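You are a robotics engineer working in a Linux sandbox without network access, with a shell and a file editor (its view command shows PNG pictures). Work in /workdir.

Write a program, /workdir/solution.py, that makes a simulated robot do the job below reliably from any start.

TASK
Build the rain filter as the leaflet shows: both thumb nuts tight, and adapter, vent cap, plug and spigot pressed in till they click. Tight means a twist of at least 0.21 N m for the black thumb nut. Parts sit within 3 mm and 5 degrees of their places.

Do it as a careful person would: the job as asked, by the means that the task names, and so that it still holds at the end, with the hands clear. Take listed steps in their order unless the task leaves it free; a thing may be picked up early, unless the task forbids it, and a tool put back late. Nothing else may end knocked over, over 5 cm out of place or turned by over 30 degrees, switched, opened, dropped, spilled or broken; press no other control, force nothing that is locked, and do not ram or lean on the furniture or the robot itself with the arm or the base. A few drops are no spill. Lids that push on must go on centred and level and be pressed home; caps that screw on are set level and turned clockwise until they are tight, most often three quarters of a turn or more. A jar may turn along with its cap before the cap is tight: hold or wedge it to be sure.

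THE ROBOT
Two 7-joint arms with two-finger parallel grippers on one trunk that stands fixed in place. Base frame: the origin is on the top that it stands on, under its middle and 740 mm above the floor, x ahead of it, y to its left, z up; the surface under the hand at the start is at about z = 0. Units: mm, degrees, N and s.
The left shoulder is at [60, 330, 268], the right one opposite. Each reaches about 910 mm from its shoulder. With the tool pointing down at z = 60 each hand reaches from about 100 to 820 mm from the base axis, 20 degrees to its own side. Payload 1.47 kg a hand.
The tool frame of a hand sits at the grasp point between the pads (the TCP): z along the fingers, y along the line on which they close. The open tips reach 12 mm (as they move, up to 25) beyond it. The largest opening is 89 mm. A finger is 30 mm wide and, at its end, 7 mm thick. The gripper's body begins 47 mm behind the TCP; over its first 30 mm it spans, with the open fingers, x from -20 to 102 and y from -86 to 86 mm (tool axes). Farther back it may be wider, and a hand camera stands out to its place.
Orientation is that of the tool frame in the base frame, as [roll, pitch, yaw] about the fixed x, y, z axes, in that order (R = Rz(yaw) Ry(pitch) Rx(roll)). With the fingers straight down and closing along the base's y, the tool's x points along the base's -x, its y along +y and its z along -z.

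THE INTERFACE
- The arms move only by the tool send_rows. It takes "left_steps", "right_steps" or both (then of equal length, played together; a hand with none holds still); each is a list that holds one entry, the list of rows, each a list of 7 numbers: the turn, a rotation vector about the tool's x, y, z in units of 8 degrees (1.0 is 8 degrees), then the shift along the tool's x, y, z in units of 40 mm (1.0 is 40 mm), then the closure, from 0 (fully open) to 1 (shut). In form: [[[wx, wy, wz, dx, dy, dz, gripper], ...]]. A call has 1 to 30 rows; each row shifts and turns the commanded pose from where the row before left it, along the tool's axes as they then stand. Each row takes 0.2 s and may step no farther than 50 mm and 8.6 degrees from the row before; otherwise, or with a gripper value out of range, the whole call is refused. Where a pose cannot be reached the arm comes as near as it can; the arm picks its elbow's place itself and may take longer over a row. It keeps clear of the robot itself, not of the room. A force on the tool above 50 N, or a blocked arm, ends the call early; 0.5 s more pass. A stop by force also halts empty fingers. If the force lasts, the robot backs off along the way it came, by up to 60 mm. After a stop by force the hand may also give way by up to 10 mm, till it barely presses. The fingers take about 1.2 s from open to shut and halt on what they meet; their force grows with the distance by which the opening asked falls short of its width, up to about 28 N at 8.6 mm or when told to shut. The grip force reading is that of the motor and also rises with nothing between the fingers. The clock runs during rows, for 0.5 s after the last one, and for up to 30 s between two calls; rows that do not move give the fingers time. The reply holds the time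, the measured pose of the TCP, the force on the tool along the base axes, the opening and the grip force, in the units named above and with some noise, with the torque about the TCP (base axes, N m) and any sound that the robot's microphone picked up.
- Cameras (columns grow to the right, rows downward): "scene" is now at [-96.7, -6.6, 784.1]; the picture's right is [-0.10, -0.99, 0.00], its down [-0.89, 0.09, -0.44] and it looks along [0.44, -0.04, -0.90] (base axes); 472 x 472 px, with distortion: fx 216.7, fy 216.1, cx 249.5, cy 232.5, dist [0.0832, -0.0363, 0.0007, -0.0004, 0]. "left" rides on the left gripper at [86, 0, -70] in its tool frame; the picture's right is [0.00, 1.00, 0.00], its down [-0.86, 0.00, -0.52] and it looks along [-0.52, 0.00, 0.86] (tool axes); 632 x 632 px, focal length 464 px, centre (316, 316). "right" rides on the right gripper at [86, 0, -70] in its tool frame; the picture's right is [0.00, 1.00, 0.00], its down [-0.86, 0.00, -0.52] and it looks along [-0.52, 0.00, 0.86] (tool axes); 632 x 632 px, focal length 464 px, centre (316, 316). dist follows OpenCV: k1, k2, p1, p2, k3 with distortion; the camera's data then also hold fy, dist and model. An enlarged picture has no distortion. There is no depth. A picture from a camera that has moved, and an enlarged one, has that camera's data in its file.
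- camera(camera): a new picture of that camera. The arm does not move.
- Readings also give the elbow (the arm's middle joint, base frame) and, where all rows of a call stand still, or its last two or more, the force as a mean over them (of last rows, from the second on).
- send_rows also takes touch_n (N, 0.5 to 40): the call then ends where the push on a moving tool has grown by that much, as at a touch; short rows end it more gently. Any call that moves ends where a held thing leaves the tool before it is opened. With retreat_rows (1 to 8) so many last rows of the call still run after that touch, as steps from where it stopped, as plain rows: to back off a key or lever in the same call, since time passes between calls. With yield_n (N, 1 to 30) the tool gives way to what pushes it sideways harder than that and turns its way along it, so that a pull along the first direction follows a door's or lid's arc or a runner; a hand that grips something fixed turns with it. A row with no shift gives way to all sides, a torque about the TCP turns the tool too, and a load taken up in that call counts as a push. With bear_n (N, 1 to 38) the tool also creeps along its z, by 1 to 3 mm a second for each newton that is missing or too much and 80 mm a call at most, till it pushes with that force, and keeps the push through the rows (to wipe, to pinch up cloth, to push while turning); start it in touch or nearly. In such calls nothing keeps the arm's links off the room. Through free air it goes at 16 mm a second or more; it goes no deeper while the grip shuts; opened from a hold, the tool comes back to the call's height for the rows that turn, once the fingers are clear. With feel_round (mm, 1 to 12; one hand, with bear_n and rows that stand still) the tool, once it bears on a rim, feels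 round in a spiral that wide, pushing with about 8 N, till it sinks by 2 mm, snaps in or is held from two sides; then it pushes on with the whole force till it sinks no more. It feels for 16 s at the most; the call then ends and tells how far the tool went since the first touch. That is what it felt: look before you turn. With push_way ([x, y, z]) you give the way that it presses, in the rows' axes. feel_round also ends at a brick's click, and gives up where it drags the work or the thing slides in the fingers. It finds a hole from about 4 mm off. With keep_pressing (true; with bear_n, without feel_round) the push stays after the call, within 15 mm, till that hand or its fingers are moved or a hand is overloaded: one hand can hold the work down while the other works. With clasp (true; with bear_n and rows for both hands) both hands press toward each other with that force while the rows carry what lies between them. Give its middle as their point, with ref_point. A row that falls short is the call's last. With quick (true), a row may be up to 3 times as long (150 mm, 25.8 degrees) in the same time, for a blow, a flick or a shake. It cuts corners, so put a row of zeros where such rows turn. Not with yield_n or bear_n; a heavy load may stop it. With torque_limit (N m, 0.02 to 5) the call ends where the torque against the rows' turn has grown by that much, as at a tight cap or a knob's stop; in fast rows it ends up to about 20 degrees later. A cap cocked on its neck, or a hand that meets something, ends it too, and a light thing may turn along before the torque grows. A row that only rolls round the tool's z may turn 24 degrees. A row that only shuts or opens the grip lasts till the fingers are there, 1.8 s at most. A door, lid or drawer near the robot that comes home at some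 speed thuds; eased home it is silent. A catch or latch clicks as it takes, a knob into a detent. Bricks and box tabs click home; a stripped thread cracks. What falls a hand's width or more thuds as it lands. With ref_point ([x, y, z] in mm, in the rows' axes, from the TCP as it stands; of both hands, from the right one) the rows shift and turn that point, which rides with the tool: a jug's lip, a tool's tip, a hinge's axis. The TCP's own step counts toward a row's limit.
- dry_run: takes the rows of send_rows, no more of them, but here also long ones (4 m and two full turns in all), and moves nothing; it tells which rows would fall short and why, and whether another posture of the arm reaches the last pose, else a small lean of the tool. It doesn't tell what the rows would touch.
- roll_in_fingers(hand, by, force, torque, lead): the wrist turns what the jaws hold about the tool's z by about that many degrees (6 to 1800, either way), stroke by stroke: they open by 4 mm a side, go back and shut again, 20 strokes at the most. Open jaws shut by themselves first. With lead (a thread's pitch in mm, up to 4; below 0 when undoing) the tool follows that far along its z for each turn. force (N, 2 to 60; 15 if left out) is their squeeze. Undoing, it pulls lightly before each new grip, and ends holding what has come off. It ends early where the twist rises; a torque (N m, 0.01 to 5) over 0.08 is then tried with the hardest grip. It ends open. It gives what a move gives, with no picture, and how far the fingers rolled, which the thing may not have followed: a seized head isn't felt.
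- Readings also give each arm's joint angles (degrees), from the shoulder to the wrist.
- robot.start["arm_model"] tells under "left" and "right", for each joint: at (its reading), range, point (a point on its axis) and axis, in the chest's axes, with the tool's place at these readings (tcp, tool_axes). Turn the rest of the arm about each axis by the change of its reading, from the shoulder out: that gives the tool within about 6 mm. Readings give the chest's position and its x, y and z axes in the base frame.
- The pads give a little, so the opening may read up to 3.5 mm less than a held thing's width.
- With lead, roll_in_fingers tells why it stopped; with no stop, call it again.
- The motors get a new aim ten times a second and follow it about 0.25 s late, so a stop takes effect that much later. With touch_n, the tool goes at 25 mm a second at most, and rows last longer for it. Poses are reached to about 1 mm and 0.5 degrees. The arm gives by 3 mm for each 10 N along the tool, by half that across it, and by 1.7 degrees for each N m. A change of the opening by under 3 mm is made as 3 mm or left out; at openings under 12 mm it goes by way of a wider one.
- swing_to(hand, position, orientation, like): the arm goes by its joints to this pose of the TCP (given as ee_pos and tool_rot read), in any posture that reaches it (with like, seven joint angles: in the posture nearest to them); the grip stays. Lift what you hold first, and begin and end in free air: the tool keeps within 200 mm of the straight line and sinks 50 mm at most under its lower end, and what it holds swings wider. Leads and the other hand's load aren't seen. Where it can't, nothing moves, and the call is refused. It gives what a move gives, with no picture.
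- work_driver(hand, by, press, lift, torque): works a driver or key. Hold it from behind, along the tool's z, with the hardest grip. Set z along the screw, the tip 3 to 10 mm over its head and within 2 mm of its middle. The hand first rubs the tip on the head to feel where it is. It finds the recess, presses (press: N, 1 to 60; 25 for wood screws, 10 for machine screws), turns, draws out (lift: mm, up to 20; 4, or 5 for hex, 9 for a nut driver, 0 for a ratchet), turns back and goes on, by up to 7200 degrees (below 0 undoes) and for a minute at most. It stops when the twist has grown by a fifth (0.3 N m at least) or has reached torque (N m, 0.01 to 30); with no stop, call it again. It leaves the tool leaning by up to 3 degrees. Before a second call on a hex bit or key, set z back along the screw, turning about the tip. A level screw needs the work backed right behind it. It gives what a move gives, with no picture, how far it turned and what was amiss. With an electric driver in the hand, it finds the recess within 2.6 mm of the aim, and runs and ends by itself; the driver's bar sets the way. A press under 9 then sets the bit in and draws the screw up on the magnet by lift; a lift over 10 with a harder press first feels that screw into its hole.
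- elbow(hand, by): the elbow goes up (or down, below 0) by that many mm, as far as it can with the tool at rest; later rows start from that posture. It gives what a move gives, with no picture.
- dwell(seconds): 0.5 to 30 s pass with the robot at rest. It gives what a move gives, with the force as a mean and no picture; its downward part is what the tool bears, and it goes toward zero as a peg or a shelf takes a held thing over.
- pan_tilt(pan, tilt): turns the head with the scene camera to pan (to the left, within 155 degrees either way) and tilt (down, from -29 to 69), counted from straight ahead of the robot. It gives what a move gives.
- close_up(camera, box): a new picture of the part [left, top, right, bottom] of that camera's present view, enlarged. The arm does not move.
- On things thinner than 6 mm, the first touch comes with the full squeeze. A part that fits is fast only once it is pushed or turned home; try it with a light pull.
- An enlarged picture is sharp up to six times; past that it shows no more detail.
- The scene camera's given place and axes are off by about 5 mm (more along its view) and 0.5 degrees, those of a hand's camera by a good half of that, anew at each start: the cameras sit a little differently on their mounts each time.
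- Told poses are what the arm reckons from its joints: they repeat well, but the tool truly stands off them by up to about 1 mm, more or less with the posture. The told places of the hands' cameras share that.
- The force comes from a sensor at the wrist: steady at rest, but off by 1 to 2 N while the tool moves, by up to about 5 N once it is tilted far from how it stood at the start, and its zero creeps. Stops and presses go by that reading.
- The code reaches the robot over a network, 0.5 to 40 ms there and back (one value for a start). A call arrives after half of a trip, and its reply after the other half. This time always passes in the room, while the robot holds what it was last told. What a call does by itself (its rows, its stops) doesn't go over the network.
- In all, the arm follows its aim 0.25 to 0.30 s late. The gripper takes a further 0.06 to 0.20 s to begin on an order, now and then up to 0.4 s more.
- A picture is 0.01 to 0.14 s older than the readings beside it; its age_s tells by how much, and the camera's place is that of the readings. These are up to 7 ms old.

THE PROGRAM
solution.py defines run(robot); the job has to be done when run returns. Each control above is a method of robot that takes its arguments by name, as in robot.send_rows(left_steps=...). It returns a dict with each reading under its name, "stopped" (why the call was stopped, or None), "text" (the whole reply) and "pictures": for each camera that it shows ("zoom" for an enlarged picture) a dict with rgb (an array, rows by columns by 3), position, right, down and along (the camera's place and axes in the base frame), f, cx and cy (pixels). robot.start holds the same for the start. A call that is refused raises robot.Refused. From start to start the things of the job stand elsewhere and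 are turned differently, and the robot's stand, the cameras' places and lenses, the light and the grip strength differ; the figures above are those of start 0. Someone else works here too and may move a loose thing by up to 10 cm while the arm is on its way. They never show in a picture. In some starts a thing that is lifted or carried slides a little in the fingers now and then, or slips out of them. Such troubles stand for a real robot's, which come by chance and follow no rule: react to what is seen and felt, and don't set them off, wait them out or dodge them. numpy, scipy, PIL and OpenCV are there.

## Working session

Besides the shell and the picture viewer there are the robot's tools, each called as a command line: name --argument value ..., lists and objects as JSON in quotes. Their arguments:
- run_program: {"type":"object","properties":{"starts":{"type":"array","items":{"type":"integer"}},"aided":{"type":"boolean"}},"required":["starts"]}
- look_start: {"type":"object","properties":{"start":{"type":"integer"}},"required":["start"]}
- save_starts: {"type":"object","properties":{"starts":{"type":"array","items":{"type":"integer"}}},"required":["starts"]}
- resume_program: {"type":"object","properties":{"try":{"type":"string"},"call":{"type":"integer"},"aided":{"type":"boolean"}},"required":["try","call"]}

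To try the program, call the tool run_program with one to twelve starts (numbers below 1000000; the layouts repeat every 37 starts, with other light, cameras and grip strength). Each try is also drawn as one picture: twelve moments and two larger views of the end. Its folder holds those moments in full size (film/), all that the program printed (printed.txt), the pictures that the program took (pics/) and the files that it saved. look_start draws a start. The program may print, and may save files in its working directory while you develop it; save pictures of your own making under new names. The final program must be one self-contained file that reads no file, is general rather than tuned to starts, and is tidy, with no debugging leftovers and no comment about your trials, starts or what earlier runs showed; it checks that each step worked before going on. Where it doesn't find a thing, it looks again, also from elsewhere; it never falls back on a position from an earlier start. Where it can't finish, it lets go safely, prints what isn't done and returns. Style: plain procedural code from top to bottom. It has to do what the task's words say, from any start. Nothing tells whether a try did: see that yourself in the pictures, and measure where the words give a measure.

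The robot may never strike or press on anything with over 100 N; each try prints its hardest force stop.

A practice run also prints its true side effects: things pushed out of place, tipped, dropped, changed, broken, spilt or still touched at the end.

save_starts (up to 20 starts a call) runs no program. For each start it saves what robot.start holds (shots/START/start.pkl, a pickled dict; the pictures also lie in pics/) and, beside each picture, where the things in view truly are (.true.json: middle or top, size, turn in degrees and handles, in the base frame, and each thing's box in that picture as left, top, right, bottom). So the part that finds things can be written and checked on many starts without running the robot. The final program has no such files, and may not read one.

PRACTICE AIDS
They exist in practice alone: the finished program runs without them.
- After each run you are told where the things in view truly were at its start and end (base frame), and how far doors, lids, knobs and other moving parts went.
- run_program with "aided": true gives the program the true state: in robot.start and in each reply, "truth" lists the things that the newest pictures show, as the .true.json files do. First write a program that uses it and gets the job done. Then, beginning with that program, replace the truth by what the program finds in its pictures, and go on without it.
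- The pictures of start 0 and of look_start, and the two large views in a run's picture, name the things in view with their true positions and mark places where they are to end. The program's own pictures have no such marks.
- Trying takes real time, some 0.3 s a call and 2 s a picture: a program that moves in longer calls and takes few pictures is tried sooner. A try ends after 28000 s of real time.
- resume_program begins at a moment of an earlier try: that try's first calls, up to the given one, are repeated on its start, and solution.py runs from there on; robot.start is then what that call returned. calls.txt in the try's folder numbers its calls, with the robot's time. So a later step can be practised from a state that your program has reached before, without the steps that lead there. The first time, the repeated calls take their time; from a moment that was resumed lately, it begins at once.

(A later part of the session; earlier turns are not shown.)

```bash
cd /workdir && cat src/e_grips.py src/f_fitting.py
```

```text
# ---------------------------------------------------------------- choosing a grip

def spins(count):
    return np.array([turn(z=360 * k / count) for k in range(count)])


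def both_ways(*leans):
    return sorted({side * lean for lean in leans for side in (-1, 1)})


def grips_at(height, span, leans, depths, sides=(0,), across=turn(), cost=0.0, upright=0.0):
    """Grips on a point of a part's axis. The tool leans about the closing line; the point lies a depth
    behind the finger tips and a little to one side of their middle."""
    return [SimpleNamespace(span=span, lean=lean, cost=cost + abs(abs(lean) - upright) / 12 + rank * 0.8 + abs(side) / 3,
                            pose=shift(z=height) @ across @ turn(x=180) @ turn(y=lean) @ shift(side, 0, depth - tip_reach(span)))
            for lean in leans for rank, depth in enumerate(depths) for side in sides]


def end_grips(low, high):
    """Grips on the two ends of a part that lies on its side."""
    return grips_at((low + high) / 2, high - low, (0,), (6, 3), SIDES, turn(x=90), cost=8)


LEANS, SIDES = both_ways(0, 12, 25, 38, 50, 65, 80, 90, 102, 115, 135, 160), both_ways(0, 7)
STOPPER_GRIPS = grips_at(20, 26, both_ways(45, 60, 70, 80, 90, 100, 115, 135), (8, 5, 2), upright=80)
# On the barb, with the fingers' edges just behind the spigot's shoulder, so that they can push it.
BARB = 14.0
BARB_GRIPS = [grip for lean, depths in ((90, (8, 5)), (80, (3,)), (70, (1,)), (60, (-3,))) for side in (-1, 1)
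              for grip in grips_at(23.5, BARB, (side * lean,), depths, (side * 15.3,), cost=-5, upright=90)]
GRIPS = {
    "basket": grips_at(64, 56, LEANS, (9, 4)),
    "ball": grips_at(0, 36, (0,), (4,), SIDES),
    **{name: grips_at(62, 6, both_ways(0, 12, 25, 38), (8,)) for name in SLOTS},
    "lid": [grip for way in (-90, 90) for grip in grips_at(16, 12, both_ways(0, 12, 25), (9, 4), across=turn(z=way))],
    **{name: grips_at(10, 29.4, LEANS, (6, 3, 0), SIDES) + end_grips(0, 16) for name in NUTS},
    "adapter": grips_at(33, 57.8, LEANS, (11, 5)) + grips_at(33, 80.6, LEANS, (11,), across=turn(z=90), cost=3),
    "vent cap": grips_at(9, 24, LEANS, (5, 2, -1), SIDES) + end_grips(0, 19),
    "plug": STOPPER_GRIPS + end_grips(-13, 22), "spigot": BARB_GRIPS + STOPPER_GRIPS + end_grips(-13, 41),
}
SYMMETRY = {name: spins(2) if name in SLOTS or name == "adapter" else spins(24) for name in GRIPS}
SYMMETRY["lid"] = spins(1)
SYMMETRY["ball"] = np.array([spin @ turn(x=x, y=y) for spin in spins(24)
                             for x, y in [(0, y) for y in both_ways(0, 8, 16, 30)] + [(x, 0) for x in both_ways(10)]])
HOVER, LIFT = 60.0, 70.0


def hand_options(job, name, pose, grip, obstacles, slacks, way_out):
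    """The tool poses at which this grip fits on a part at a pose, the widest safe opening for each, and their costs."""
    poses = pose @ SYMMETRY[name] @ grip.pose
    poses = poses[poses[:, 2, 2] < -0.12]
    if not len(poses):
        return poses, np.zeros(0), np.zeros(0)
    margin, opening = np.full(len(poses), -np.inf), np.zeros(len(poses))
    floor, others = obstacles[:1], obstacles[1:]
    shut = carry_each(poses, hand_points(grip.span, 4))
    fits = np.flatnonzero((clearance(floor, shut, enough=8) > 2) & (clearance(others, shut, enough=8) > 1))
    for slack in slacks if len(fits) else []:
        wide = min(grip.span + slack, OPEN)
        points = hand_points(wide, 4)
        free = clearance(others, carry_each(poses[fits], np.vstack([points, points[::3] - (0, 0, 20), points[::3] - (0, 0, 45)])), enough=8)
        free = np.minimum(free, clearance(others, shut[fits, ::2] + way_out, enough=8))
        free = np.minimum(free, (wide - grip.span) / 2 + 1 if slack else 8)
        better = free > margin[fits] + 0.3
        margin[fits[better]], opening[fits[better]] = free[better], wide
    poses, opening, margin = (each[margin > 0.7] for each in (poses, opening, margin))
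    tilt = np.degrees(np.arccos(np.clip(-poses[:, 2, 2], -1, 1)))
    lines = carry_each(poses, np.linspace((0, 0, 15), (86, 0, -100), 30))
    lines = np.hstack([lines, carry_each(poses, np.linspace((0, 0, 15), (86, 0, -70), 30)) + 2 * way_out])
    blind = clearance(others, lines, enough=8) < 2 if len(poses) else 0
    failed = sum(np.abs((poses - failure)[:, :3] * (15, 15, 15, 0.2)).max((1, 2)) < 2 for failure in job.failures)
    return poses, opening, 8 / (margin + 0.5) + (tilt / 35) ** 2 + 5 * blind + 4 * failed


def best_option(job, hand, options, obstacles, way_out):
    """The cheapest of these options that the arm can reach and leave again, both backward and by the motions in
    way_out; or None."""
    poses, openings, costs = options
    obstacles, body = obstacles + arm_shape(job, other(hand), PARKED), skin(hand_shape(OPEN)[8:], 14)
    for first in range(0, len(poses), 48):
        order = np.argsort(costs)[first:first + 48]
        angles, arm_costs = reach(job, hand, poses[order], obstacles)
        totals = costs[order] + arm_costs + np.abs(angles[:, 6]) / 200
        found = []
        for k in np.argsort(totals)[:min(6, np.isfinite(totals).sum())]:
            if found and min(option.cost for option in found) < totals[k] + 0.5:
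                break
            pose = poses[order[k]]
            backed = follow(job, hand, angles[k], [pose @ shift(z=-back) for back in (HOVER / 2, HOVER)])
            lifted = follow(job, hand, angles[k], [motion @ pose for motion in way_out])
            if backed is None or lifted is None:
                continue
            free = link_room(job.arms[hand], np.vstack([angles[k], backed, lifted]), obstacles).min()
            passed = np.array([pose, pose @ shift(z=-HOVER), way_out[-1] @ pose, shift(z=50) @ way_out[-1] @ pose])
            if free > least_room(job) and clearance(obstacles, carry_each(passed, body), enough=5).min() > 3:
                found.append(SimpleNamespace(hand=hand, pose=pose, opening=openings[order[k]], backed=backed[-1],
                                             angles=angles[k], lifted=lifted[-1],
                                             cost=totals[k] + max(10 - free, 0) + (hand != job.working) * 0.4))
        if found:
            return min(found, key=lambda option: option.cost)
    return None


def takes_of(job, name, pose):
    """Each grip that takes a part from a pose, the plainest first, with the best option of each hand."""
    obstacles, known = room(job, without=[name]), room(job, without=[name, "verge"])
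    for grip in sorted(GRIPS[name], key=lambda grip: grip.cost):
        options = hand_options(job, name, pose, grip, known, (22.0, 13.0, 7.0), 40 * UP)
        for hand in HANDS:
            if take := best_option(job, hand, options, obstacles, [shift(z=LIFT / 2), shift(z=LIFT)]):
                yield grip, take


def backing(place, way, back, slant):
    """The motion that draws a part back from its place against the way in. With a slant, it swings aside as it
    comes out, and the hand rolls up a little."""
    pivot, swung = frame(place[:3, 3] + 4 * way), slant * np.sqrt(back / 17)
    return pivot @ turn(z=swung) @ turn(*-0.3 * swung * way) @ inverse(pivot) @ frame(-way * back)


def plan_put(job, hand, name, grip, goal):
    """The best option for bringing a part in this grip to a goal; or None. The spigot can be pushed home by its
    barb only; where that leaves the hand no room before the port, it goes in on a slant."""
    pushed_in = name == "spigot" and goal.seat
    if pushed_in and grip.span != BARB:
        return None
    obstacles = room(job, without=[name])
    options = hand_options(job, name, goal.pose, grip, obstacles, (12.0, 6.0), -goal.way * goal.lead / 2)
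    for slant in (0, -33, 33) if pushed_in else (0,):
        way_out = [backing(goal.pose, goal.way, goal.lead * part, slant) for part in (0.3, 0.6, 1)]
        if option := best_option(job, hand, options, obstacles, way_out):
            option.slant = slant
            return option


def plan_move(job, name, takes, goal):
    """The best of these ways to take a part that also brings it to a goal; or None."""
    best = None
    for grip, take in takes:
        if best and best.cost < grip.cost + 3.5:
            break
        put = plan_put(job, take.hand, name, grip, goal)
        if put and (not best or grip.cost + take.cost + put.cost < best.cost):
            best = SimpleNamespace(grip=grip, take=take, cost=grip.cost + take.cost + put.cost)
    return best


def plan_reach(job, name, pose, grips, slacks, way_out):
    """The best hand and grip for working on a part that stays where it is."""
    obstacles, found = room(job, without=[name]), []
    for grip in grips:
        options = hand_options(job, name, pose, grip, obstacles, slacks, way_out)
        found += [(option.cost + grip.cost, option, grip) for hand in HANDS
                  if (option := best_option(job, hand, options, obstacles, [frame(way_out)]))]
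    if not found:
        raise Trouble("no hand reaches it")
    return min(found, key=lambda each: each[0])[1:]


# ---------------------------------------------------------------- fitting shapes to pictures

def picture_from(shot, eye, robot):
    """A picture with its brightness evened out, the camera's pose and the shape of the robot's parts that may be in it."""
    rgb = cv2.GaussianBlur(shot["rgb"].astype(np.float32), (0, 0), 0.7)
    return SimpleNamespace(rgb=rgb / max(np.median(rgb[::4, ::4]), 40), eye=eye, robot=robot, f=shot["f"],
                           middle=np.array([shot["cx"], shot["cy"]]) - 0.5, size=np.array(rgb.shape[1::-1]))


def project(picture, points):
    local = (points - picture.eye[:3, 3]) @ picture.eye[:3, :3]
    return local[..., :2] / np.maximum(local[..., 2:], 1e-3) * picture.f + picture.middle


def in_picture(picture, pixels):
    return ((pixels > 3) & (pixels < picture.size - 4)).all(-1)


def sample(image, pixels):
    return cv2.remap(image, pixels.astype(np.float32), None, cv2.INTER_LINEAR, borderMode=cv2.BORDER_REPLICATE)


def visible_outline(picture, shape, hiders, step=None):
    eye = picture.eye[:3, 3]
    points, tangents = outline(shape, eye, step or max(np.linalg.norm(shape[0]["at"][:3, 3] - eye) * 5 / picture.f, 1.2))
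    keep = in_picture(picture, project(picture, points))
    keep[keep] = in_sight(points[keep], eye, shape + hiders)
    return points[keep], tangents[keep]


def edge_profiles(picture, points, tangents, pose, reach):
    """How strong an edge lies at each half pixel across the outline, how the outline moves with the pose, and how
    much each point counts: more where few others run its way."""
    pixels = project(picture, points)
    along = unit(project(picture, points + 0.1 * tangents) - pixels)
    across = along[:, ::-1] * (-1, 1)
    line = pixels[:, None] + across[:, None] * np.arange(-reach - 0.5, reach + 0.6, 0.5)[:, None]
    values = sum(sample(picture.rgb, line + k * along[:, None]) for k in (-2, 0, 2)) / 3
    strength = np.linalg.norm(values[:, 2:] - values[:, :-2], axis=2)
    ways = [np.tile(axis, (len(points), 1)) for axis in pose[:3, :3].T]
    ways += [np.cross(np.radians(axis), points - pose[:3, 3]) for axis in pose[:3, :3].T]
    slopes = np.transpose([((project(picture, points + 0.01 * way) - pixels) * across).sum(1) / 0.01 for way in ways])
    rarity = (across @ np.linalg.inv(across.T @ across + 3 * np.eye(2)) * across).sum(1)
    return strength, slopes, 0.3 + 0.7 * rarity / max(rarity.mean(), 1e-9)


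def belief(strength):
    """From 0 to 1, how surely this is an edge."""
    return strength ** 2 / (strength ** 2 + 0.06 ** 2)


def rough_step(strength, slopes, counts, gone, spread):
    """By narrowing random tries, the step of the pose that puts most of the outline on edges."""
    rng, rows, reach = np.random.default_rng(0), np.arange(len(slopes)), strength.shape[1] // 2
    mean, scatter = np.zeros(6), np.diag(spread ** 2)
    ridges = belief(strength) * (strength >= ndimage.maximum_filter1d(strength, 3))
    for blur in (5, 3.5, 2.5, 2):
        near = ndimage.gaussian_filter1d(ndimage.maximum_filter1d(ridges, int(blur) * 2 - 1), blur / 2)
        near[:, [0, -1]] = near.mean()
        tries = np.vstack([mean, rng.multivariate_normal(mean, scatter, 900)])
        hits = near[rows, np.clip(np.rint(2 * tries @ slopes.T).astype(int) + reach, 0, 2 * reach)]
        best = tries[np.argsort(0.012 * (((gone + tries) / spread) ** 2).sum(1) - hits @ counts / len(counts))[:40]]
        mean, scatter = best[0], np.cov(best.T)
    return mean


def nearest_edges(strength):
    """For each profile, the offset of the edge that counts and the belief in it."""
    reach, rows = strength.shape[1] // 2, np.arange(len(strength))
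    offsets = np.arange(1 - reach, reach) / 2
    before, here, after = strength[:, :-2], strength[:, 1:-1], strength[:, 2:]
    ridges = here * (here >= before) * (here > after)
    best = (ridges * np.exp(-(offsets / reach * 3) ** 2)).argmax(1)
    a, b, c = before[rows, best], here[rows, best], after[rows, best]
    return offsets[best] + np.clip(0.25 * (a - c) / np.minimum(a - 2 * b + c, -1e-9), -0.3, 0.3), belief(ridges[rows, best])


def fit(sights, pose, spread, search=12):
    """The pose, within about spread of this one, at which a shape's outline lies on the edges in pictures, and the
    share of the outline that does. Each sight is a picture, the shape and what else may hide it."""
    spread, gone, share = np.array(spread, float), np.zeros(6), 0.0
    for reach in ([search] if search else []) + [3, 2, 2]:
        if reach > 2:
            traced, outlines = pose, [(picture, *visible_outline(picture, placed(shape, pose), hiders)) for picture, shape, hiders in sights]
        since = pose @ inverse(traced)
        profiles = [edge_profiles(picture, carry(since, points), tangents @ since[:3, :3].T, pose, reach)
                    for picture, points, tangents in outlines if len(points)]
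        if sum(len(profile[0]) for profile in profiles) < 10:
            return pose, 0.0
        strength, slopes, counts = (np.concatenate(part) for part in zip(*profiles))
        if reach > 3:
            step = rough_step(strength, slopes, counts, gone, spread)
        else:
            (offsets, sure), step = nearest_edges(strength), np.zeros(6)
            for k in range(8):
                weight = counts * sure / (1 + ((offsets - slopes @ step) / (reach * 0.3)) ** 2) * min(0.5, 60 / len(sure))
                step = np.linalg.solve((slopes.T * weight) @ slopes + np.diag(spread ** -2.0), (slopes.T * weight) @ offsets - gone / spread ** 2)
            share = np.mean(counts * sure * np.exp(-((offsets - slopes @ step) / 1.2) ** 2))
        pose, gone = nudged(pose, step), gone + step
    return pose, share


def edge_images(picture):
    """For eight directions, how much more each place has an edge that runs that way than any other; at half size."""
    small = cv2.resize(picture.rgb, None, fx=0.5, fy=0.5, interpolation=cv2.INTER_AREA)
    across, down = np.gradient(small, axis=(1, 0))
    ways = np.array([belief(np.linalg.norm(down * float(np.cos(a)) - across * float(np.sin(a)), axis=2) / 2)
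                     for a in np.arange(8) * np.pi / 8])
    blur = max(1.3, 1.2 * picture.f / picture.eye[2, 3])
    return [cv2.GaussianBlur(way, (0, 0), blur) * blur for way in ways - ways.mean(0)]


def sweep(pictures, shape, poses, xs, ys, step, from_above=False):
    """Each pose shifted over the bench to where most of the shape's outline lies on edges, with a score for it."""
    offsets = np.stack(np.meshgrid(xs, ys, [0]), -1).reshape(-1, 1, 3)
    scores = np.zeros((len(poses), len(offsets)))
    for picture in pictures:
        edges = np.array(edge_images(picture))
        for row, pose in zip(scores, poses):
            solids, eye = placed(shape, pose), pose[:3, 3] + 900 * UP if from_above else picture.eye[:3, 3]
            points, tangents = outline(solids, eye, step)
            seen = in_sight(points, eye, solids)
            along = (project(picture, points + tangents) - project(picture, points))[seen]
            way = np.rint(np.arctan2(along[:, 1], along[:, 0]) / np.pi * 8).astype(int) % 8
            pixels = project(picture, offsets + points[seen])
            cells = np.clip(pixels / 2, 0, picture.size // 2 - 1).astype(int)
            row += (edges[way, cells[..., 1], cells[..., 0]] * in_picture(picture, pixels)).mean(1)
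    return [(frame(offsets[row.argmax(), 0]) @ pose, row.max()) for row, pose in zip(scores, poses)]
```

```bash
cd /workdir && cat src/g_finding.py src/h_looking.py
```

```text
# ---------------------------------------------------------------- finding things in pictures

# Round which place, seen from the housing, and how far along x and y each big thing is looked for.
SURROUNDINGS = {"lid": (shift(150, 0, STAND_TOP), (60, 100)), "rack": (shift(90, 270), (100, 80)),
                "board": (shift(60, -280), (100, 80)), "leaflet": (shift(260), (100, 200))}
FLOORS = np.array([0.0, 8.0, FLOOR, STAND_TOP, RIM + 5])
# Red over green and green over blue as logarithms; then how much it counts to be brighter than the bench.
GREEN, BLACK, WHITE = (-0.5, 0.45, 0), (0, -0.03, -1), (0.02, 0, 1)
COLOURS = {"ball": (0.71, 0.78, 0), "basket": GREEN, "lid": (-0.04, -0.06, 0),
           "coarse screen": (0.25, 0.95, 0), "fine screen": (-0.35, -0.45, 0), "weir plate": (0.03, 0, -0.5),
           "plug": (0.96, 0.08, 0), "spigot": GREEN, "first nut": BLACK, "second nut": BLACK,
           "adapter": WHITE, "vent cap": WHITE}
SKINS = {name: skin(SHAPES[name], 8 if name == "lid" else 4) for name in COLOURS}
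MIDDLES = {name: (points.min(0) + points.max(0)) / 2 for name, points in SKINS.items()}
SQUAT = (*NUTS, "vent cap")  # these look much the same however they lie
SURE, LIKELY = 0.45, 0.27


def resting(name, tipped, count, span=360):
    """A part on the bench at the origin, tipped in one way and turned in several."""
    points = carry(tipped, SKINS[name])
    low, high = points.min(0), points.max(0)
    return [turn(z=span * k / count) @ shift(*-(low + high)[:2] / 2, -low[2]) @ tipped for k in range(count)]


UPRIGHT, UPSIDE_DOWN, LYING = turn(), turn(x=180), turn(y=90)
REST_WAYS = {"basket": [(UPRIGHT, 1), (turn(y=87), 24), (UPSIDE_DOWN, 1)], "ball": [(UPRIGHT, 1)], "lid": [(UPRIGHT, 60)],
             "adapter": [(UPRIGHT, 15, 180), (UPSIDE_DOWN, 15, 180), (turn(x=78), 24), (turn(y=52), 24)],
             "vent cap": [(UPRIGHT, 1), (turn(y=30), 8), (LYING, 24), (UPSIDE_DOWN, 1)],
             "plug": [(LYING, 18), (UPSIDE_DOWN, 1)], "spigot": [(LYING, 24), (UPRIGHT, 1)],
             **{name: [(UPRIGHT, 1), (UPSIDE_DOWN, 1), (LYING, 18)] for name in NUTS},
             **{name: [(turn(x=90), 30)] for name in SLOTS}}
RESTS = {name: [resting(name, *way) for way in ways] for name, ways in REST_WAYS.items()}


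def likeness(rgb, name):
    """From 0 to 1, how well these colours suit a part."""
    red, blue, bright = COLOURS[name]
    logs = np.log(rgb + 0.08)
    off = np.hypot(logs[..., 0] - logs[..., 1] - red, logs[..., 1] - logs[..., 2] - blue) / (0.16 + 0.27 * np.hypot(red, blue))
    tone = bright * (logs.mean(-1) + 0.2)
    return np.exp(-off ** 2 / 2 - off ** 4 / 6) * (1 / (1 + np.exp(-4 * tone)) if bright else 1)


def whiteness(rgb):
    return np.log(rgb.min(-1) + 0.08)


def place_of(job, name):
    """Where a part belongs."""
    return job.places[SEATS[name][0]] @ SEATS[name][1]


def hiders(job, picture, *names):
    """The shape of all else that may hide these things in a picture."""
    held = placed(SHAPES[job.held.name], tool(job, job.working) @ job.held.pose) if job.held and job.held.name not in names else []
    return picture.robot + held + room(job, without=[*names, *ZONES])[len(BENCH):]


def shown(job, picture, name, points):
    """Which of these points near a thing the picture shows."""
    return in_picture(picture, project(picture, points)) & in_sight(points, picture.eye[:3, 3], hiders(job, picture, name))


def match(job, name, pictures, pose, spread, axes=None):
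    """Fit a part near a pose, with the spread along the base's or the given axes; give the pose and, from 0 to 1,
    how well its edges and colour agree with the pictures."""
    middle = frame(carry(pose, MIDDLES[name]), axes)
    own = inverse(middle) @ pose
    sights = [(picture, placed(SHAPES[name], own), hiders(job, picture, name)) for picture in pictures]
    scale = max(picture.f / np.linalg.norm(picture.eye[:3, 3] - middle[:3, 3]) for picture in pictures)
    middle, share = fit(sights, middle, spread, int(np.clip(2.5 * max(spread[:3]) * scale, 6, 40)))
    if len(sights) > 1:
        share = np.mean([fit([sight], middle, (0.6, 0.6, 0.6, 0.01, 0.01, 0.01), 0)[1] for sight in sights])
    pose, colours = middle @ own, []
    for picture, shape, others in sights:
        points = carry(pose, SKINS[name])
        points = points[in_picture(picture, project(picture, points))]
        points = points[in_sight(points, picture.eye[:3, 3], placed(shape, middle) + others)]
        colours += list(likeness(sample(picture.rgb, project(picture, points)[None])[0], name)) if len(points) else []
    return pose, share * np.sqrt(np.mean(sorted(colours)[len(colours) // 3:])) if len(colours) > 10 else 0.0


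def stands_out(pictures, place):
    """From 0 to 1, how much whiter than its surroundings a small thing at this place is."""
    ring = loop(1, 1, 1, 0.4)[0] @ np.eye(2, 3)
    inner, outer = (np.mean([np.median(whiteness(sample(picture.rgb, project(picture, place + radius * ring)[None])))
                             for picture in pictures]) for radius in (5, 21))
    return np.clip((inner - outer) / 0.3, 0, 1)


def match_resting(job, name, pictures, pose):
    """Fit a part as it rests there, or tilted or raised if that agrees clearly better. To float or to sink costs."""
    level = match(job, name, pictures, pose, (3, 3, 0.2, 0.3, 0.3, 6))
    if level[1] < 0.1:
        return level[0], 0.0
    loose = match(job, name, pictures, pose, (3, 3, 3, 8, 8, 8))
    loose = match(job, name, pictures, loose[0], (1.5, 1.5, 1.5, 8, 8, 8))
    about, found = room(job, without=[name, "verge"]), []
    for (pose, score), loss in ((level, 0.0), (loose, 0.12 if name in SLOTS else 0.05)):
        middle = carry(pose, MIDDLES[name])
        score *= stands_out(pictures, middle + 7 * UP) if name == "vent cap" else 1
        gap = clearance(about, carry(pose, SKINS[name]))
        loss += max(0.04 * (gap - 2), -0.1 * (gap + 1.5), 0)
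        found.append((pose, score - loss - (distance(about, middle) < 0)))
    return max(found, key=lambda each: each[1])


def lone_patches(image, narrow, long):
    """How much each place of an image stands out against most of a ring round it."""
    inner, outer = (cv2.GaussianBlur(image, (0, 0), narrow * part) for part in (0.2, 0.08))
    ring = np.rint(loop(*[long * 0.68] * 3, long * 0.4)[0]).astype(int)
    return inner - np.sort([np.roll(outer, way, (0, 1)) for way in ring], axis=0)[-4]


def blob_image(picture, name, size):
    """How much each place, at half size, looks like a patch of the part's colour and size, or like its dark hole."""
    rgb, scale = picture.rgb[::2, ::2], picture.f / picture.eye[2, 3] / 2
    if name == "adapter":
        return lone_patches(likeness(rgb, NUTS[0]), 41 * scale, 41 * scale)
    if name == "vent cap":
        return lone_patches(ndimage.grey_opening(whiteness(rgb), int(11 * scale) + 1), 24 * scale, 24 * scale)
    blob = lone_patches(likeness(rgb, name), size[:2].min() * scale, size[:2].max() * scale)
    return blob + 2 * lone_patches(-whiteness(rgb), 9 * scale, 9 * scale) if name in NUTS else blob


def likely_spots(job, name, pictures):
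    """Places on the bench or on things where the part may rest, the likeliest first."""
    size = np.ptp(carry(RESTS[name][0][0], SKINS[name]), axis=0)
    blobs, spots, height = [blob_image(picture, name, size) for picture in pictures], [], size[2] * 0.6
    for picture, blob in zip(pictures, blobs):
        rows, columns = np.nonzero((blob == ndimage.maximum_filter(blob, 9)) & (blob > 0.02))
        best = np.argsort(-blob[rows, columns])[:40]
        rays = np.c_[(2 * np.c_[columns, rows][best] - picture.middle) / picture.f, np.ones(len(best))] @ picture.eye[:3, :3].T
        spots += [picture.eye[:3, 3] + rays * (floor + height - picture.eye[2, 3]) / rays[:, 2:] for floor in FLOORS]
    spots, about = np.vstack(spots), room(job, without=[name, "verge"])
    flat = [solid for solid in about if solid["half"][:2].min() > 20 and solid["at"][2, 2] > 0.99 and not solid["wall"]]
    spots = spots[(np.abs(spots[:, 0] - 290) < 350) & (distance(about, spots) > 3) & (distance(flat, spots - (height - 1) * UP) > 0)
                  & (distance(flat, spots - (height + 1) * UP) < 0)]
    if not len(spots):
        return []
    seen = np.array([shown(job, picture, name, spots) for picture in pictures])
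    values = np.array([sample(blob, project(picture, spots)[None] / 2)[0] for picture, blob in zip(pictures, blobs)]) * seen
    chosen = []
    for k in np.argsort(-values.sum(0) / (seen.sum(0) + 0.7)):
        if seen[:, k].any() and all(np.linalg.norm((spots[k] - spots[j]) * (1, 1, 3)) > 20 for j in chosen):
            chosen.append(k)
    return [spots[k] - height * UP for k in chosen[:6]]


def best_pictures(job, name, pictures, pose):
    """The three nearest pictures that show much of a part at this pose."""
    points = carry(pose, SKINS[name][::7])
    points = points[points[:, 2] >= np.median(points[:, 2])]
    good = [picture for picture in pictures if shown(job, picture, name, points).mean() > 0.4]
    return sorted(good, key=lambda picture: np.linalg.norm(picture.eye[:3, 3] - pose[:3, 3]))[:3]


def settled(name, pose):
    """A pose that is nearly upright or lying, and nearly on a floor, made exactly so."""
    tilt = np.degrees(np.arccos(np.clip(pose[2, 2], -1, 1)))
    off = tilt - 90 * np.rint(tilt / 90)
    middle = frame(carry(pose, MIDDLES[name]))
    level = middle @ turn(*unit(np.cross(pose[:3, 2], UP)) * off) @ inverse(middle) @ pose
    sink = min(FLOORS - carry(level, SKINS[name])[:, 2].min(), key=abs)
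    return shift(z=sink) @ level if abs(off) < 6 and abs(sink) < 3 else pose


def guesses(job, name, pictures, before):
    """Groups of poses that a part may have, the likeliest first; each pose with what it gains for being expected."""
    if before is not None:
        yield [(settled(name, before), 0.1)]
    if name in SLOTS:
        yield [(job.places["rack"] @ shift(0, y, 8), 0.15) for y in (-42, 0, 42)]
    if name in job.last_seen:
        yield [(place_of(job, name), 0.0)]
    spots = likely_spots(job, name, pictures)
    if before is not None:
        points = carry(before, SKINS[name])
        spots.insert(0, np.array([*points.mean(0)[:2], FLOORS[np.abs(FLOORS - points[:, 2].min()).argmin()]]))
    steps = np.linspace(-0.4, 0.4, 29) * np.ptp(SKINS[name], axis=0).max().clip(max=100)
    for spots, tries in ((spots[:1], 24), (spots[1:2], 12), (spots[2:], 4)):
        for rank, rests in enumerate(RESTS[name]):
            for spot in spots:
                showing = best_pictures(job, name, pictures, frame(spot) @ rests[0])
                swept = sweep(showing, SHAPES[name], [frame(spot) @ rest for rest in rests], steps, steps, 4)
                swept = sorted(swept, key=lambda found: -found[1])[:tries if name in SQUAT else 4]
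                yield [(pose, -0.05 * bool(rank)) for pose, score in swept]


def rate(job, name, pictures, pose, gain):
    """A part fitted near a guessed pose, with its score."""
    showing = best_pictures(job, name, pictures, pose)
    pose, score = match_resting(job, name, showing, pose) if showing else (pose, 0.0)
    score -= 0.12 * sum(np.linalg.norm(miss - pose[:3, 3]) < 12 for miss in job.misses[name])
    score -= 0.1 * (len(showing) == 1 and gain <= 0)
    return SimpleNamespace(pose=pose, gain=gain, score=score, worth=score + gain)


def find_part(job, name, pictures, least=LIKELY):
    """Note where the pictures show a part resting; tell whether they do."""
    best, plain = None, 0.15 * (name == "vent cap")  # many things resemble the plain cap
    for group in guesses(job, name, pictures, job.places.pop(name, None)):
        for found in (rate(job, name, pictures, *guess) for guess in group):
            enough = least + plain if found.gain <= 0 else least - 0.1 * (name in SLOTS)
            if found.score > enough and (not best or found.worth > best.worth):
                best = found
        if best and best.worth > SURE + plain:
            break
    if best and name in SQUAT:
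        flipped = settled(name, best.pose @ shift(*2 * MIDDLES[name]) @ UPSIDE_DOWN)
        best = max(best, rate(job, name, pictures, flipped, max(best.gain - 0.07, -0.05)), key=lambda found: found.worth)
    job.score = best.worth if best else 0
    if best:
        job.places[name] = best.pose
    return bool(best)


def find_fixture(job, name, pictures, middle, reach):
    """Note where, within reach of a place, the outline of a big thing lies on the pictures' edges; tell whether it does."""
    swept = sweep(pictures, SHAPES[name], [middle @ turn(z=angle) for angle in range(-20, 21, 4)],
                  *(np.arange(-far, far + 1, 6) for far in reach), 14, from_above=True)
    sights = [(picture, SHAPES[name], hiders(job, picture, name)) for picture in pictures]
    pose, share = fit(sights, max(swept, key=lambda found: found[1])[0], (5, 5, 0.1, 0.01, 0.01, 2))
    job.score = share
    if share > 0.3:
        job.places[name] = pose
    return share > 0.3


# ---------------------------------------------------------------- looking about

def camera_pose(shot):
    return frame(shot["position"], np.transpose([shot["right"], shot["down"], shot["along"]]))


def snap(job):
    return call(job, "camera", camera=job.working)["pictures"][job.working]


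def look(job):
    """A picture by the working hand's camera."""
    hand = job.working
    links = [ball(radius, frame(place)) for side, arm in job.arms.items()
             for link, radius, place in zip(arm["ball_link"], arm["ball_radius"], link_balls(arm, posture(job, side))[0]) if link < 4]
    return picture_from(snap(job), tool(job, hand) @ job.mounts[hand], placed(finger_shape(width(job, hand)), tool(job, hand)) + links)


def calibrate(job):
    """Correct the working camera's place on its hand by where the finger tips show at three openings."""
    hand, sights = job.working, []
    for opening in (15, 50, OPEN):
        set_grip(job, opening)
        sights.append((picture_from(snap(job), job.mounts[hand], []), pad_shape(width(job, hand)), finger_shape(width(job, hand))[1::4]))
    pose, share = fit(sights, frame(), (3, 3, 4, 0.3, 0.3, 0.3), 36)
    if share > 0.35:
        job.mounts[hand] = inverse(pose) @ job.mounts[hand]
        job.calibrated.add(hand)


def view(job, target, far, hands=HANDS, tilt=0.0, bearing=0.0):
    """Bring a camera to look at a point, from above or tilted toward a bearing if it can; give its picture in a list."""
    wanted = (turn(z=bearing) @ turn(y=tilt))[:3, 2]
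    ways = [turn()] + [spin @ turn(y=lean) for lean in (15, 30, 45) for spin in spins(8)]
    aims = np.array([frame(target) @ way @ spin @ turn(x=180) @ shift(z=-far) for way in ways for spin in spins(8)])
    options = []
    for hand in hands:
        poses = aims @ inverse(job.mounts[hand] @ turn(x=10))
        obstacles = room(job) + arm_shape(job, other(hand), PARKED)
        angles, costs = reach(job, hand, poses, obstacles)
        costs += (np.degrees(np.arccos(np.clip(-aims[:, :3, 2] @ wanted, -1, 1))) / 12) ** 2 + (hand != job.working) * 2
        costs += np.abs((angles - posture(job, hand)) * JOINT_WEIGHT).max(1) / 40
        costs[clearance(obstacles, carry_each(poses, hand_points(OPEN, 10))) < 20] = np.inf
        options += [(costs[k], hand, angles[k]) for k in np.argsort(costs)[:3] if np.isfinite(costs[k])]
    for cost, hand, angles in sorted(options, key=lambda option: option[0]):
        try:
            work_with(job, hand)
            travel(job, angles)
        except Trouble as trouble:
            print("trying another view:", trouble)
            continue
        if hand not in job.calibrated:
            calibrate(job)
        set_grip(job, OPEN)
        return [look(job)]
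    return []


def view_bench(job, tilt=0.0, bearing=0.0):
    """Pictures of the bench all round the housing."""
    spots = [(x * way, y, 0) for y, way in ((210, 1), (-50, -1), (-320, 1)) for x in (195, 0, -195)]
    return [picture for spot in spots
            for picture in view(job, carry(job.places["housing"] @ shift(35), spot), 400, tilt=tilt, bearing=bearing)]


def survey(job):
    """Find the housing, what stands round it and the parts."""
    job.places["anything"], pictures = frame(), []
    for ahead in (330, 430, 230):
        for hand, side in (("right", -1), ("left", 1)):
            for y in (450, 150):
                pictures += view(job, (ahead, side * y, 0), 560, [hand])
        if "housing" in job.places or find_fixture(job, "housing", pictures, shift(290), (120, 600)):
            if all(name in job.places or find_fixture(job, name, pictures, job.places["housing"] @ middle, reach)
                   for name, (middle, reach) in SURROUNDINGS.items()):
                break
    else:
        raise Trouble("the housing and the things round it were not found")
    del job.places["anything"]
    job.places.update(stand=shift(z=-STAND_TOP) @ job.places["lid"], neighbours=job.places["housing"], verge=job.places["housing"])
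    pictures = view_bench(job)
    for name in COLOURS:
        if name != "lid":
            find_part(job, name, pictures)


def search(job, name):
    """Look for a part from all sides of where it was last, then all over the bench. At first only a good match counts."""
    near, pictures = job.last_seen.get(name), []
    for tilt, bearing in [(0, 0), (30, 180), (30, 60), (30, -60)] if near is not None else []:
        pictures += view(job, near * (1, 1, 0), 330, tilt=tilt, bearing=bearing)
        if len(pictures) > 1 and find_part(job, name, pictures, 0.4):
            return
    for tilt, bearing, least in ((0, 0, 0.35), (30, 90, LIKELY), (30, -90, LIKELY)):
        if find_part(job, name, pictures + view_bench(job, tilt, bearing), least):
            return
    raise Trouble("it is nowhere to be seen")
```

```bash
cd /workdir && cat src/i_steps.py
```

```text
# ---------------------------------------------------------------- taking and placing a part

BALL_DROP, STANDOFF = 19.0, 7.0
PUT_TRIES = 4


def seat_of(job, name):
    """The goal at which a part is let go in its place. The ball drops the last bit into its ring."""
    depth, lead = SEATS[name][2:]
    pose = place_of(job, name) @ shift(z=BALL_DROP * (name == "ball"))
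    return SimpleNamespace(pose=pose, way=-pose[:3, 2], depth=depth, lead=lead, seat=True)


def change(name, before, after):
    """How far a part's middle has moved between two poses, and by how many degrees it has turned."""
    return (np.linalg.norm(carry(after, MIDDLES[name]) - carry(before, MIDDLES[name])),
            np.linalg.norm(turn_of(inverse(before) @ after)) * (name != "ball"))


def approach(job, option):
    """Bring a hand, opened as far as needed, to where it hovers before a pose."""
    work_with(job, option.hand)
    if width(job, option.hand) > option.opening + 3:
        set_grip(job, option.opening)
    job.tried = option.pose
    travel(job, option.backed)
    job.way_back = option.pose @ shift(z=-HOVER)
    set_grip(job, option.opening)


def withdraw(job):
    """Back the hand straight out of its work."""
    job.way_back = tool(job, job.working) @ shift(z=-HOVER)
    glide(job, job.way_back)


def forget(job, name, place):
    job.places.pop(name, None)
    job.last_seen[name] = place


def check_place(job, name, pictures):
    """Look again at a part that is about to be taken; it has to be about where it was."""
    before = job.places[name]
    if not best_pictures(job, name, pictures, before):
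        return
    if not find_part(job, name, pictures):
        job.misses[name].append(before[:3, 3])
        forget(job, name, before[:3, 3])
        raise Trouble("it is not where it was")
    moved, turned = change(name, before, job.places[name])
    if moved > 5 or turned > 8:
        raise Trouble("it lies otherwise than it seemed to")


def holding(job):
    return abs(width(job, job.working) - job.held.span) < 3.5


def take(job, name, plan):
    """Pick a part up."""
    hand, grip, pictures = plan.take.hand, plan.grip, []
    approach(job, plan.take)
    job.places[name] = plan.take.pose @ inverse(grip.pose)
    for back in (HOVER, 25):
        glide(job, job.places[name] @ grip.pose @ shift(z=-back), 0.7)
        pictures.append(look(job))
        check_place(job, name, pictures)
    aim = job.places[name] @ grip.pose
    glide(job, aim @ shift(z=-25), 0.4)
    if feel_toward(job, aim) > 3.5:
        raise Trouble("the fingers met something on the way to it")
    set_grip(job, grip.span - 9)
    if abs(width(job, hand) - grip.span) > 3.5:
        set_grip(job, plan.take.opening)
        job.misses[name].append(job.places[name][:3, 3])
        raise Trouble("the fingers did not close on it")
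    at = tool(job, hand)
    centred = at @ frame((inverse(at) @ aim)[:3, 3] * (1, 0, 1)) @ inverse(grip.pose)
    ahead = unit(np.cross(at[:3, 1], UP))
    axes = np.transpose([ahead, at[:3, 1], np.cross(ahead, at[:3, 1])])
    pose, score = match(job, name, [look(job)], centred, (1.5, 0.1, 0.3, 0.1, 1.5, 0.1), axes)
    pose = pose if score > LIKELY else centred
    job.held = SimpleNamespace(name=name, span=grip.span, pose=inverse(at) @ pose, home=pose, tries=0)
    forget(job, name, at[:3, 3])
    job.way_back = shift(z=LIFT) @ at
    glide(job, job.way_back)


def check_hold(job, picture):
    """See whether the held part has slid down or swung in the fingers, and note where it now sits."""
    held, at = job.held, tool(job, job.working)
    if not holding(job):
        raise Trouble("it has left the fingers")
    before, pad = at @ held.pose, at @ shift(z=tip_reach(held.span) - 8)
    down = -unit(UP - at[2, 1] * at[:3, 1])
    pose, score = match(job, held.name, [picture], before, (0.2, 0.25, 0.2, 0.15, 0.3, 0.15), at[:3, :3])
    slides = [(slide, 0) for slide in (0, 3, 6, 9, 12, 15)]
    swings = [(slide, lean) for slide in (-3, 3, 9) for lean in both_ways(6, 12, 20)]
    for changes in (slides, swings):
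        for slide, lean in changes if score < (0.7 if changes is slides else SURE) else []:
            start = frame(down * slide) @ pad @ turn(y=lean) @ inverse(pad) @ before
            slid, slid_score = match(job, held.name, [picture], start, (1, 0.25, 1, 0.15, 2, 0.15), at[:3, :3])
            if slid_score - 0.08 > max(score, LIKELY):
                pose, score = slid, slid_score - 0.08
    pose = pose if score > LIKELY else before
    held.pose = inverse(at) @ pose
    moved, turned = change(held.name, before, pose)
    job.score = np.round([score, moved, turned], 2)
    if moved > 3 or turned > 4:
        raise Trouble("it has slid in the fingers")


def check_housing(job, picture):
    """Fit the housing, with all that is in it, to a close picture. Their noted places follow by a part of the
    difference; give the rest, which holds for the hand that took the picture."""
    names, housing = ["housing", *job.seated], job.places["housing"]
    near = frame(picture.eye[:3, 3] + picture.eye[:3, 2] * 150)
    shape = [solid for name in names for solid in placed(SHAPES[name], inverse(near) @ job.places[name])]
    pose, share = fit([(picture, shape, hiders(job, picture, *names))], near, (0.8, 0.8, 0.25, 0.05, 0.05, 0.15), 12)
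    job.score = share
    difference = pose @ inverse(near) if share > 0.25 else frame()
    off = inverse(housing) @ difference @ housing
    followed = housing @ shift(*off[:2, 3] / 4) @ turn(z=turn_of(off)[2] / 4) @ inverse(housing)
    job.places.update({name: followed @ job.places[name] for name in names})
    return difference @ inverse(followed)


def insert(job, goal, end):
    """Move the held part slowly to where it rests, with the tool at end; where it meets a rim, feel for the way in."""
    name = job.held.name
    deep = 1.8 if name in NUTS and goal.seat else max(3.5, goal.depth / 5)
    for side in (0, 1.2, -1.2, 2.4, -2.4, 3.6, -3.6) if name in SLOTS else ():
        aside = frame(goal.pose[:3, 0] * side) @ end
        glide(job, frame(-goal.way * (goal.depth + STANDOFF)) @ aside, 0.5)
        if feel_toward(job, frame(-goal.way * (goal.depth - 10)) @ aside, 3.0, 1.8) < 2:
            end = aside
            break
    beyond = 0 if name == "ball" and goal.seat else 4
    short = feel_toward(job, frame(goal.way * beyond) @ end) - beyond
    if short > deep and goal.seat and name not in SLOTS and holding(job):
        send(job, [STILL] * 3, bear_n=8, feel_round=3, push_way=(tool(job, job.working)[:3, :3].T @ goal.way).tolist())
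        short = (end - tool(job, job.working))[:3, 3] @ goal.way
    return short < deep


def put(job, goal):
    """Bring the held part to a goal, push it home there if it can click, and let go."""
    held, hand = job.held, job.working
    held.tries += 1
    option = plan_put(job, hand, held.name, held_grip(job), goal)
    if not option:
        held.tries += PUT_TRIES
        raise Trouble("this grip does not suit its place")
    place, job.tried = option.pose @ held.pose, option.pose
    spin = inverse(goal.pose) @ place
    travel(job, option.lifted)

    def tool_at(back):
        return backing(place, goal.way, back, option.slant) @ place @ inverse(held.pose)

    job.way_back = tool_at(goal.lead)
    for back in (goal.lead, goal.depth + STANDOFF):
        glide(job, tool_at(back), 0.7)
        picture = look(job)
        check_hold(job, picture)
        if goal.seat:
            place = check_housing(job, picture) @ seat_of(job, held.name).pose @ spin
    glide(job, tool_at(goal.depth + STANDOFF), 0.4)
    unloaded = force_at_rest(job)
    for back in (12, 8, 5, 2) if option.slant else ():
        if feel_toward(job, tool_at(back), 10.0, 2.0) > 2.5:
            raise Trouble("it does not go in")
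    arrived, pushed = insert(job, goal, tool_at(0)), goal.seat and held.name in PRESSES
    if arrived and pushed:
        push_home(job, goal.way, unloaded, 8.0 if held.name == "spigot" else 4.0)
    ease(job, unloaded - goal.way * 3 * pushed)
    if not holding(job):
        raise Trouble("it has left the fingers")
    if not (job.clicked and pushed or arrived and not (pushed and held.name == "spigot")):
        raise Trouble("it does not go in")
    set_grip(job, option.opening)
    job.held, job.places[held.name] = None, place_of(job, held.name) @ spin if goal.seat else place
    job.seated += [held.name] if goal.seat else []
    withdraw(job)


def held_grip(job):
    return SimpleNamespace(pose=inverse(job.held.pose), span=job.held.span)


def resting_goal(name, pose):
    depth = 25 if name in SLOTS else 8
    return SimpleNamespace(pose=pose, way=-UP, depth=depth, lead=depth + 30, seat=False)


def free_places(job, name):
    """Goals on the bench, with room round them and not far from the housing, where a part can be set down."""
    spots = carry(job.places["housing"], [(x, y, 0) for x in range(-160, 241, 20) for y in range(-400, 361, 20)])
    spots = spots[distance(room(job, without=[name])[len(BENCH):], spots + 10 * UP) > np.ptp(SKINS[name], axis=0).max() / 2 + 35]
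    chosen = []
    for spot in sorted(spots, key=lambda spot: np.linalg.norm(spot - (330, 0, 0))):
        if all(np.linalg.norm(spot - earlier) > 90 for earlier in chosen):
            chosen.append(spot)
    return [resting_goal(name, frame(spot) @ rest) for rests in RESTS[name] if name not in SLOTS
            for spot in chosen[:4] for rest in rests[::max(len(rests) // 3, 1)]]


def plan_fetch(job, name):
    """The next move that gets a part toward its seat: which part to take and how, and where to set it down if not
    in the seat. It may first have to lie better, or a neighbour may have to go."""
    seat = seat_of(job, name)
    if plan := plan_move(job, name, takes_of(job, name, job.places[name]), seat):
        return name, plan, None
    takes = list(takes_of(job, name, job.places[name]))
    for goal in free_places(job, name):
        if (plan := plan_move(job, name, takes, goal)) and plan_move(job, name, takes_of(job, name, goal.pose), seat):
            return name, plan, goal
    gaps = {near: clearance(placed(SHAPES[near], job.places[near]), carry(job.places[name], SKINS[name]), enough=50)
            for near in SEATS if near in job.places and near not in (name, "lid", *job.seated)}
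    for near in sorted((near for near in gaps if gaps[near] < 50), key=gaps.get):
        takes = list(takes_of(job, near, job.places[near]))
        for goal in free_places(job, near):
            if plan := plan_move(job, near, takes, goal):
                return near, plan, goal
    forget(job, name, job.places[name][:3, 3])
    raise Trouble("no hand can take it")


def fell_into_seat(job, name):
    """Tell whether a part is found lying in its seat, and note it if so."""
    seat = place_of(job, name)
    moved, turned = min((change(name, job.places[name], seat @ spin) for spin in SYMMETRY[name]), key=sum)
    if moved < 3 and turned < 9:
        job.places[name] = seat
        job.seated.append(name)
    return name in job.seated


def fetch(job, name):
    """Get a part into a hand, in a grip that suits its seat."""
    for attempt in range(4):
        if name not in job.places:
            search(job, name)
            if fell_into_seat(job, name):
                return
        part, plan, better_place = plan_fetch(job, name)
        take(job, part, plan)
        if not better_place:
            return
        put(job, better_place)
    raise Trouble("no grip suits its place")


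def set_down(job):
    """Put the held part back where it was, or on a free place of the bench."""
    name = job.held.name
    for goal in [resting_goal(name, job.held.home)] + free_places(job, name):
        if plan_put(job, job.working, name, held_grip(job), goal):
            return put(job, goal)
    raise Trouble("there is no place to set it down")


def check_seat(job, name):
    """See that a part sits in its seat; in doubt, look from other sides too."""
    for bearing in (None, 180, 60):
        for picture in [look(job)] if bearing is None else view(job, job.places[name][:3, 3], 260, tilt=20, bearing=bearing):
            off = check_housing(job, picture)
            seat = off @ job.places[name]
            pose, score = match(job, name, [picture], seat, (1, 1, 1, 1, 1, 1))
            moved, turned = change(name, seat, pose)
            job.score = score, moved, turned
            if score > 0.25 and moved < 2.5 and turned < 4:
                job.places[name] = inverse(off) @ (pose if name == "lid" else seat)
                return
    job.seated.remove(name)
    forget(job, name, job.places[name][:3, 3])
    raise Trouble("it does not sit in its place")


# ---------------------------------------------------------------- pressing and screwing

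def presses_at(height, opening, leans, spin=0.0, upright=0.0):
    """Ways to set the finger tips, or their leading edges, 5 mm off a part's face at this height."""
    return [SimpleNamespace(span=opening, cost=abs(abs(lean) - upright) / 10,
                            pose=shift(z=height + 5) @ turn(z=spin) @ turn(x=180) @ turn(y=lean) @ shift(14.5 * np.sign(lean), 0, -tip_reach(opening)))
            for lean in leans]


PRESSES = {"adapter": presses_at(23, 42, (0,), 90),
           "vent cap": presses_at(19, 0, both_ways(0, 20, 40)),
           "plug": presses_at(22, 0, both_ways(40, 55, 70, 82), upright=70),
           "spigot": presses_at(22, 16, both_ways(55, 70, 82), upright=70)}


def hover_over(job, name, option, grip):
    """Bring a hand close before a seated part, corrected by a picture; give the tool's pose for the grip."""
    job.places[name] = option.pose @ inverse(grip.pose)
    approach(job, option)
    glide(job, job.places[name] @ grip.pose @ shift(z=-30), 0.7)
    ready = check_housing(job, look(job)) @ job.places[name] @ grip.pose
    glide(job, ready @ shift(z=-30), 0.4)
    if feel_toward(job, ready) > 2:
        raise Trouble("the fingers met something on the way to it")
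    return ready


def press(job, name):
    """Press a part home with the finger tips, till it clicks."""
    way = seat_of(job, name).way
    ready = hover_over(job, name, *plan_reach(job, name, job.places[name], PRESSES[name], (0.0,), -3 * way))
    unloaded = force_at_rest(job)
    feel_toward(job, frame(way * 9) @ ready)
    push_home(job, way, unloaded, 5.0)
    ease(job, unloaded)
    glide(job, ready)
    withdraw(job)
    if not job.clicked:
        raise Trouble("it did not click")


NUT_GRIP, NUT_FREE, TIGHT = 20.0, 38.0, 0.26


def roll_rows(angle, down=0.0, step=23.9):
    count = int(abs(angle) / step) + 1
    return [[0, 0, angle / count, 0, 0, down / count]] * count


def roll_range(job, option):
    """The widest range of clockwise wrist angles through which the hand can roll freely at an option."""
    arm, rolls = job.arms[option.hand], np.arange(-120, 121, 10)
    angles = np.c_[np.tile(option.angles[:6], (len(rolls), 1)), rolls * arm["clockwise"]]
    obstacles = room(job, without=NUTS) + arm_shape(job, other(option.hand), PARKED)
    free = (link_room(arm, angles, obstacles) > 5) & (clearance(obstacles, carry_each(tool_poses(arm, angles), skin(hand_shape(OPEN)[8:], 14))) > 5)
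    runs = ndimage.label(free)[0]
    if not free.any():
        raise Trouble("the hand has no room to turn it")
    widest = rolls[runs == np.bincount(runs[free]).argmax()]
    return widest[0], widest[-1]


def screw(job, name):
    """Run a thumb nut down its stud, stroke by stroke, and tighten it."""
    option, grip = plan_reach(job, name, job.places[name], grips_at(10, 29.4, (0,), (4,)), (NUT_FREE - 29.4,), 10 * UP)
    hand, (first, last) = option.hand, roll_range(job, option)
    hover_over(job, name, option, grip)
    lowest = (seat_of(job, name).pose @ shift(z=-NUT_TRAVEL) @ grip.pose)[2, 3]

    def wrist():
        return posture(job, hand)[6] * job.arms[hand]["clockwise"]

    def regrip(opening):
        if send(job, [[*STILL, NUT_FREE]] + roll_rows(first - wrist()) + [STILL, [*STILL, opening]]):
            raise Trouble("the hand was stopped: " + job.now["stopped"])

    turned = 0.0
    while turned < 360 * (NUT_TRAVEL / NUT_PITCH + 3):
        regrip(NUT_GRIP)
        begin = wrist()
        down = min((last - begin) / 360 * NUT_PITCH, max(tool(job, hand)[2, 3] - lowest, 0))
        stopped = send(job, [[0, 0, 0, 0, 0, 0.8]] + roll_rows(last - begin, down), torque_limit=0.15)
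        turned += wrist() - begin
        if stopped and turned > 360 * (NUT_TRAVEL / NUT_PITCH - 1.5):
            break
        send(job, [[0, 0, 0, 0, 0, -0.8, NUT_FREE]])
    firm = 0
    for attempt in range(4):
        regrip(0)
        twists = []
        while wrist() < last - 12 and sum(twist > TIGHT for twist in twists) < 4 and len(twists) < 14:
            send(job, roll_rows(8, step=3))
            twists.append(job.now[hand + "_ft_torque"][2])
        firm += max(twists, default=0) > TIGHT
        if firm == 2:
            break
    set_grip(job, NUT_FREE)
    withdraw(job)
    job.places[name] = job.places[name] @ shift(z=lowest - (job.places[name] @ grip.pose)[2, 3])
    if not firm:
        raise Trouble("it did not get tight")


# ---------------------------------------------------------------- the job

def recover(job):
    """After trouble, note a part that has left the fingers and bring the hand back to free air."""
    hand = job.working
    job.failures += [job.tried] if job.tried is not None else []
    job.tried = None
    try:
        if job.held and not holding(job):
            forget(job, job.held.name, tool(job, hand)[:3, 3])
            job.held = None
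            send(job, [STILL] * 5)
        if not job.held and job.now[hand + "_grasp_force"] > 10 and width(job, hand) > 3:
            set_grip(job, width(job, hand) + 8)
        if job.way_back is not None:
            glide(job, job.way_back)
    except Trouble as trouble:
        print("backing off:", trouble)


def mount(job, name):
    """Put one part in its place and make it fast, trying again after trouble."""
    job.clicked = False
    for attempt in range(14):
        try:
            if name not in job.seated:
                if job.held and (job.held.name != name or job.held.tries >= PUT_TRIES):
                    set_down(job)
                if not job.held:
                    fetch(job, name)
                if job.held:
                    put(job, seat_of(job, name))
            if name in PRESSES and job.clicked:
                return
            check_seat(job, name)
            if name in PRESSES:
                press(job, name)
            if name in NUTS:
                screw(job, name)
                check_seat(job, name)
            return
        except Trouble as trouble:
            print(f"{name}: {trouble}")
            recover(job)
    raise Trouble(f"the {name} could not be fitted")


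def let_go(job):
    """End with empty hands, clear of the filter."""
    for attempt in range(8):
        try:
            if job.held:
                set_down(job)
            for hand in (job.working, other(job.working)):
                park(job, hand)
            return
        except Trouble as trouble:
            print("clearing the hands:", trouble)
            recover(job)


def run(robot):
    start = robot.start
    job = SimpleNamespace(robot=robot, now=start, arms={hand: describe_arm(start, hand) for hand in HANDS}, working="right",
                          openings=dict.fromkeys(HANDS, OPEN), mounts={}, calibrated=set(), places={}, held=None, seated=[],
                          chance=np.random.default_rng(0), clicked=False, way_back=None, tried=None, failures=[], last_seen={}, misses={name: [] for name in SEATS})
    for hand in HANDS:
        job.mounts[hand] = inverse(tool(job, hand)) @ camera_pose(start["pictures"][hand])
    to_do = list(SEATS)
    try:
        survey(job)
        while to_do:
            mount(job, to_do[0])
            to_do.pop(0)
    except Trouble as trouble:
        print("giving up:", trouble)
    let_go(job)
    print("not done: " + ", ".join(to_do) if to_do else "the rain filter is built")
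```

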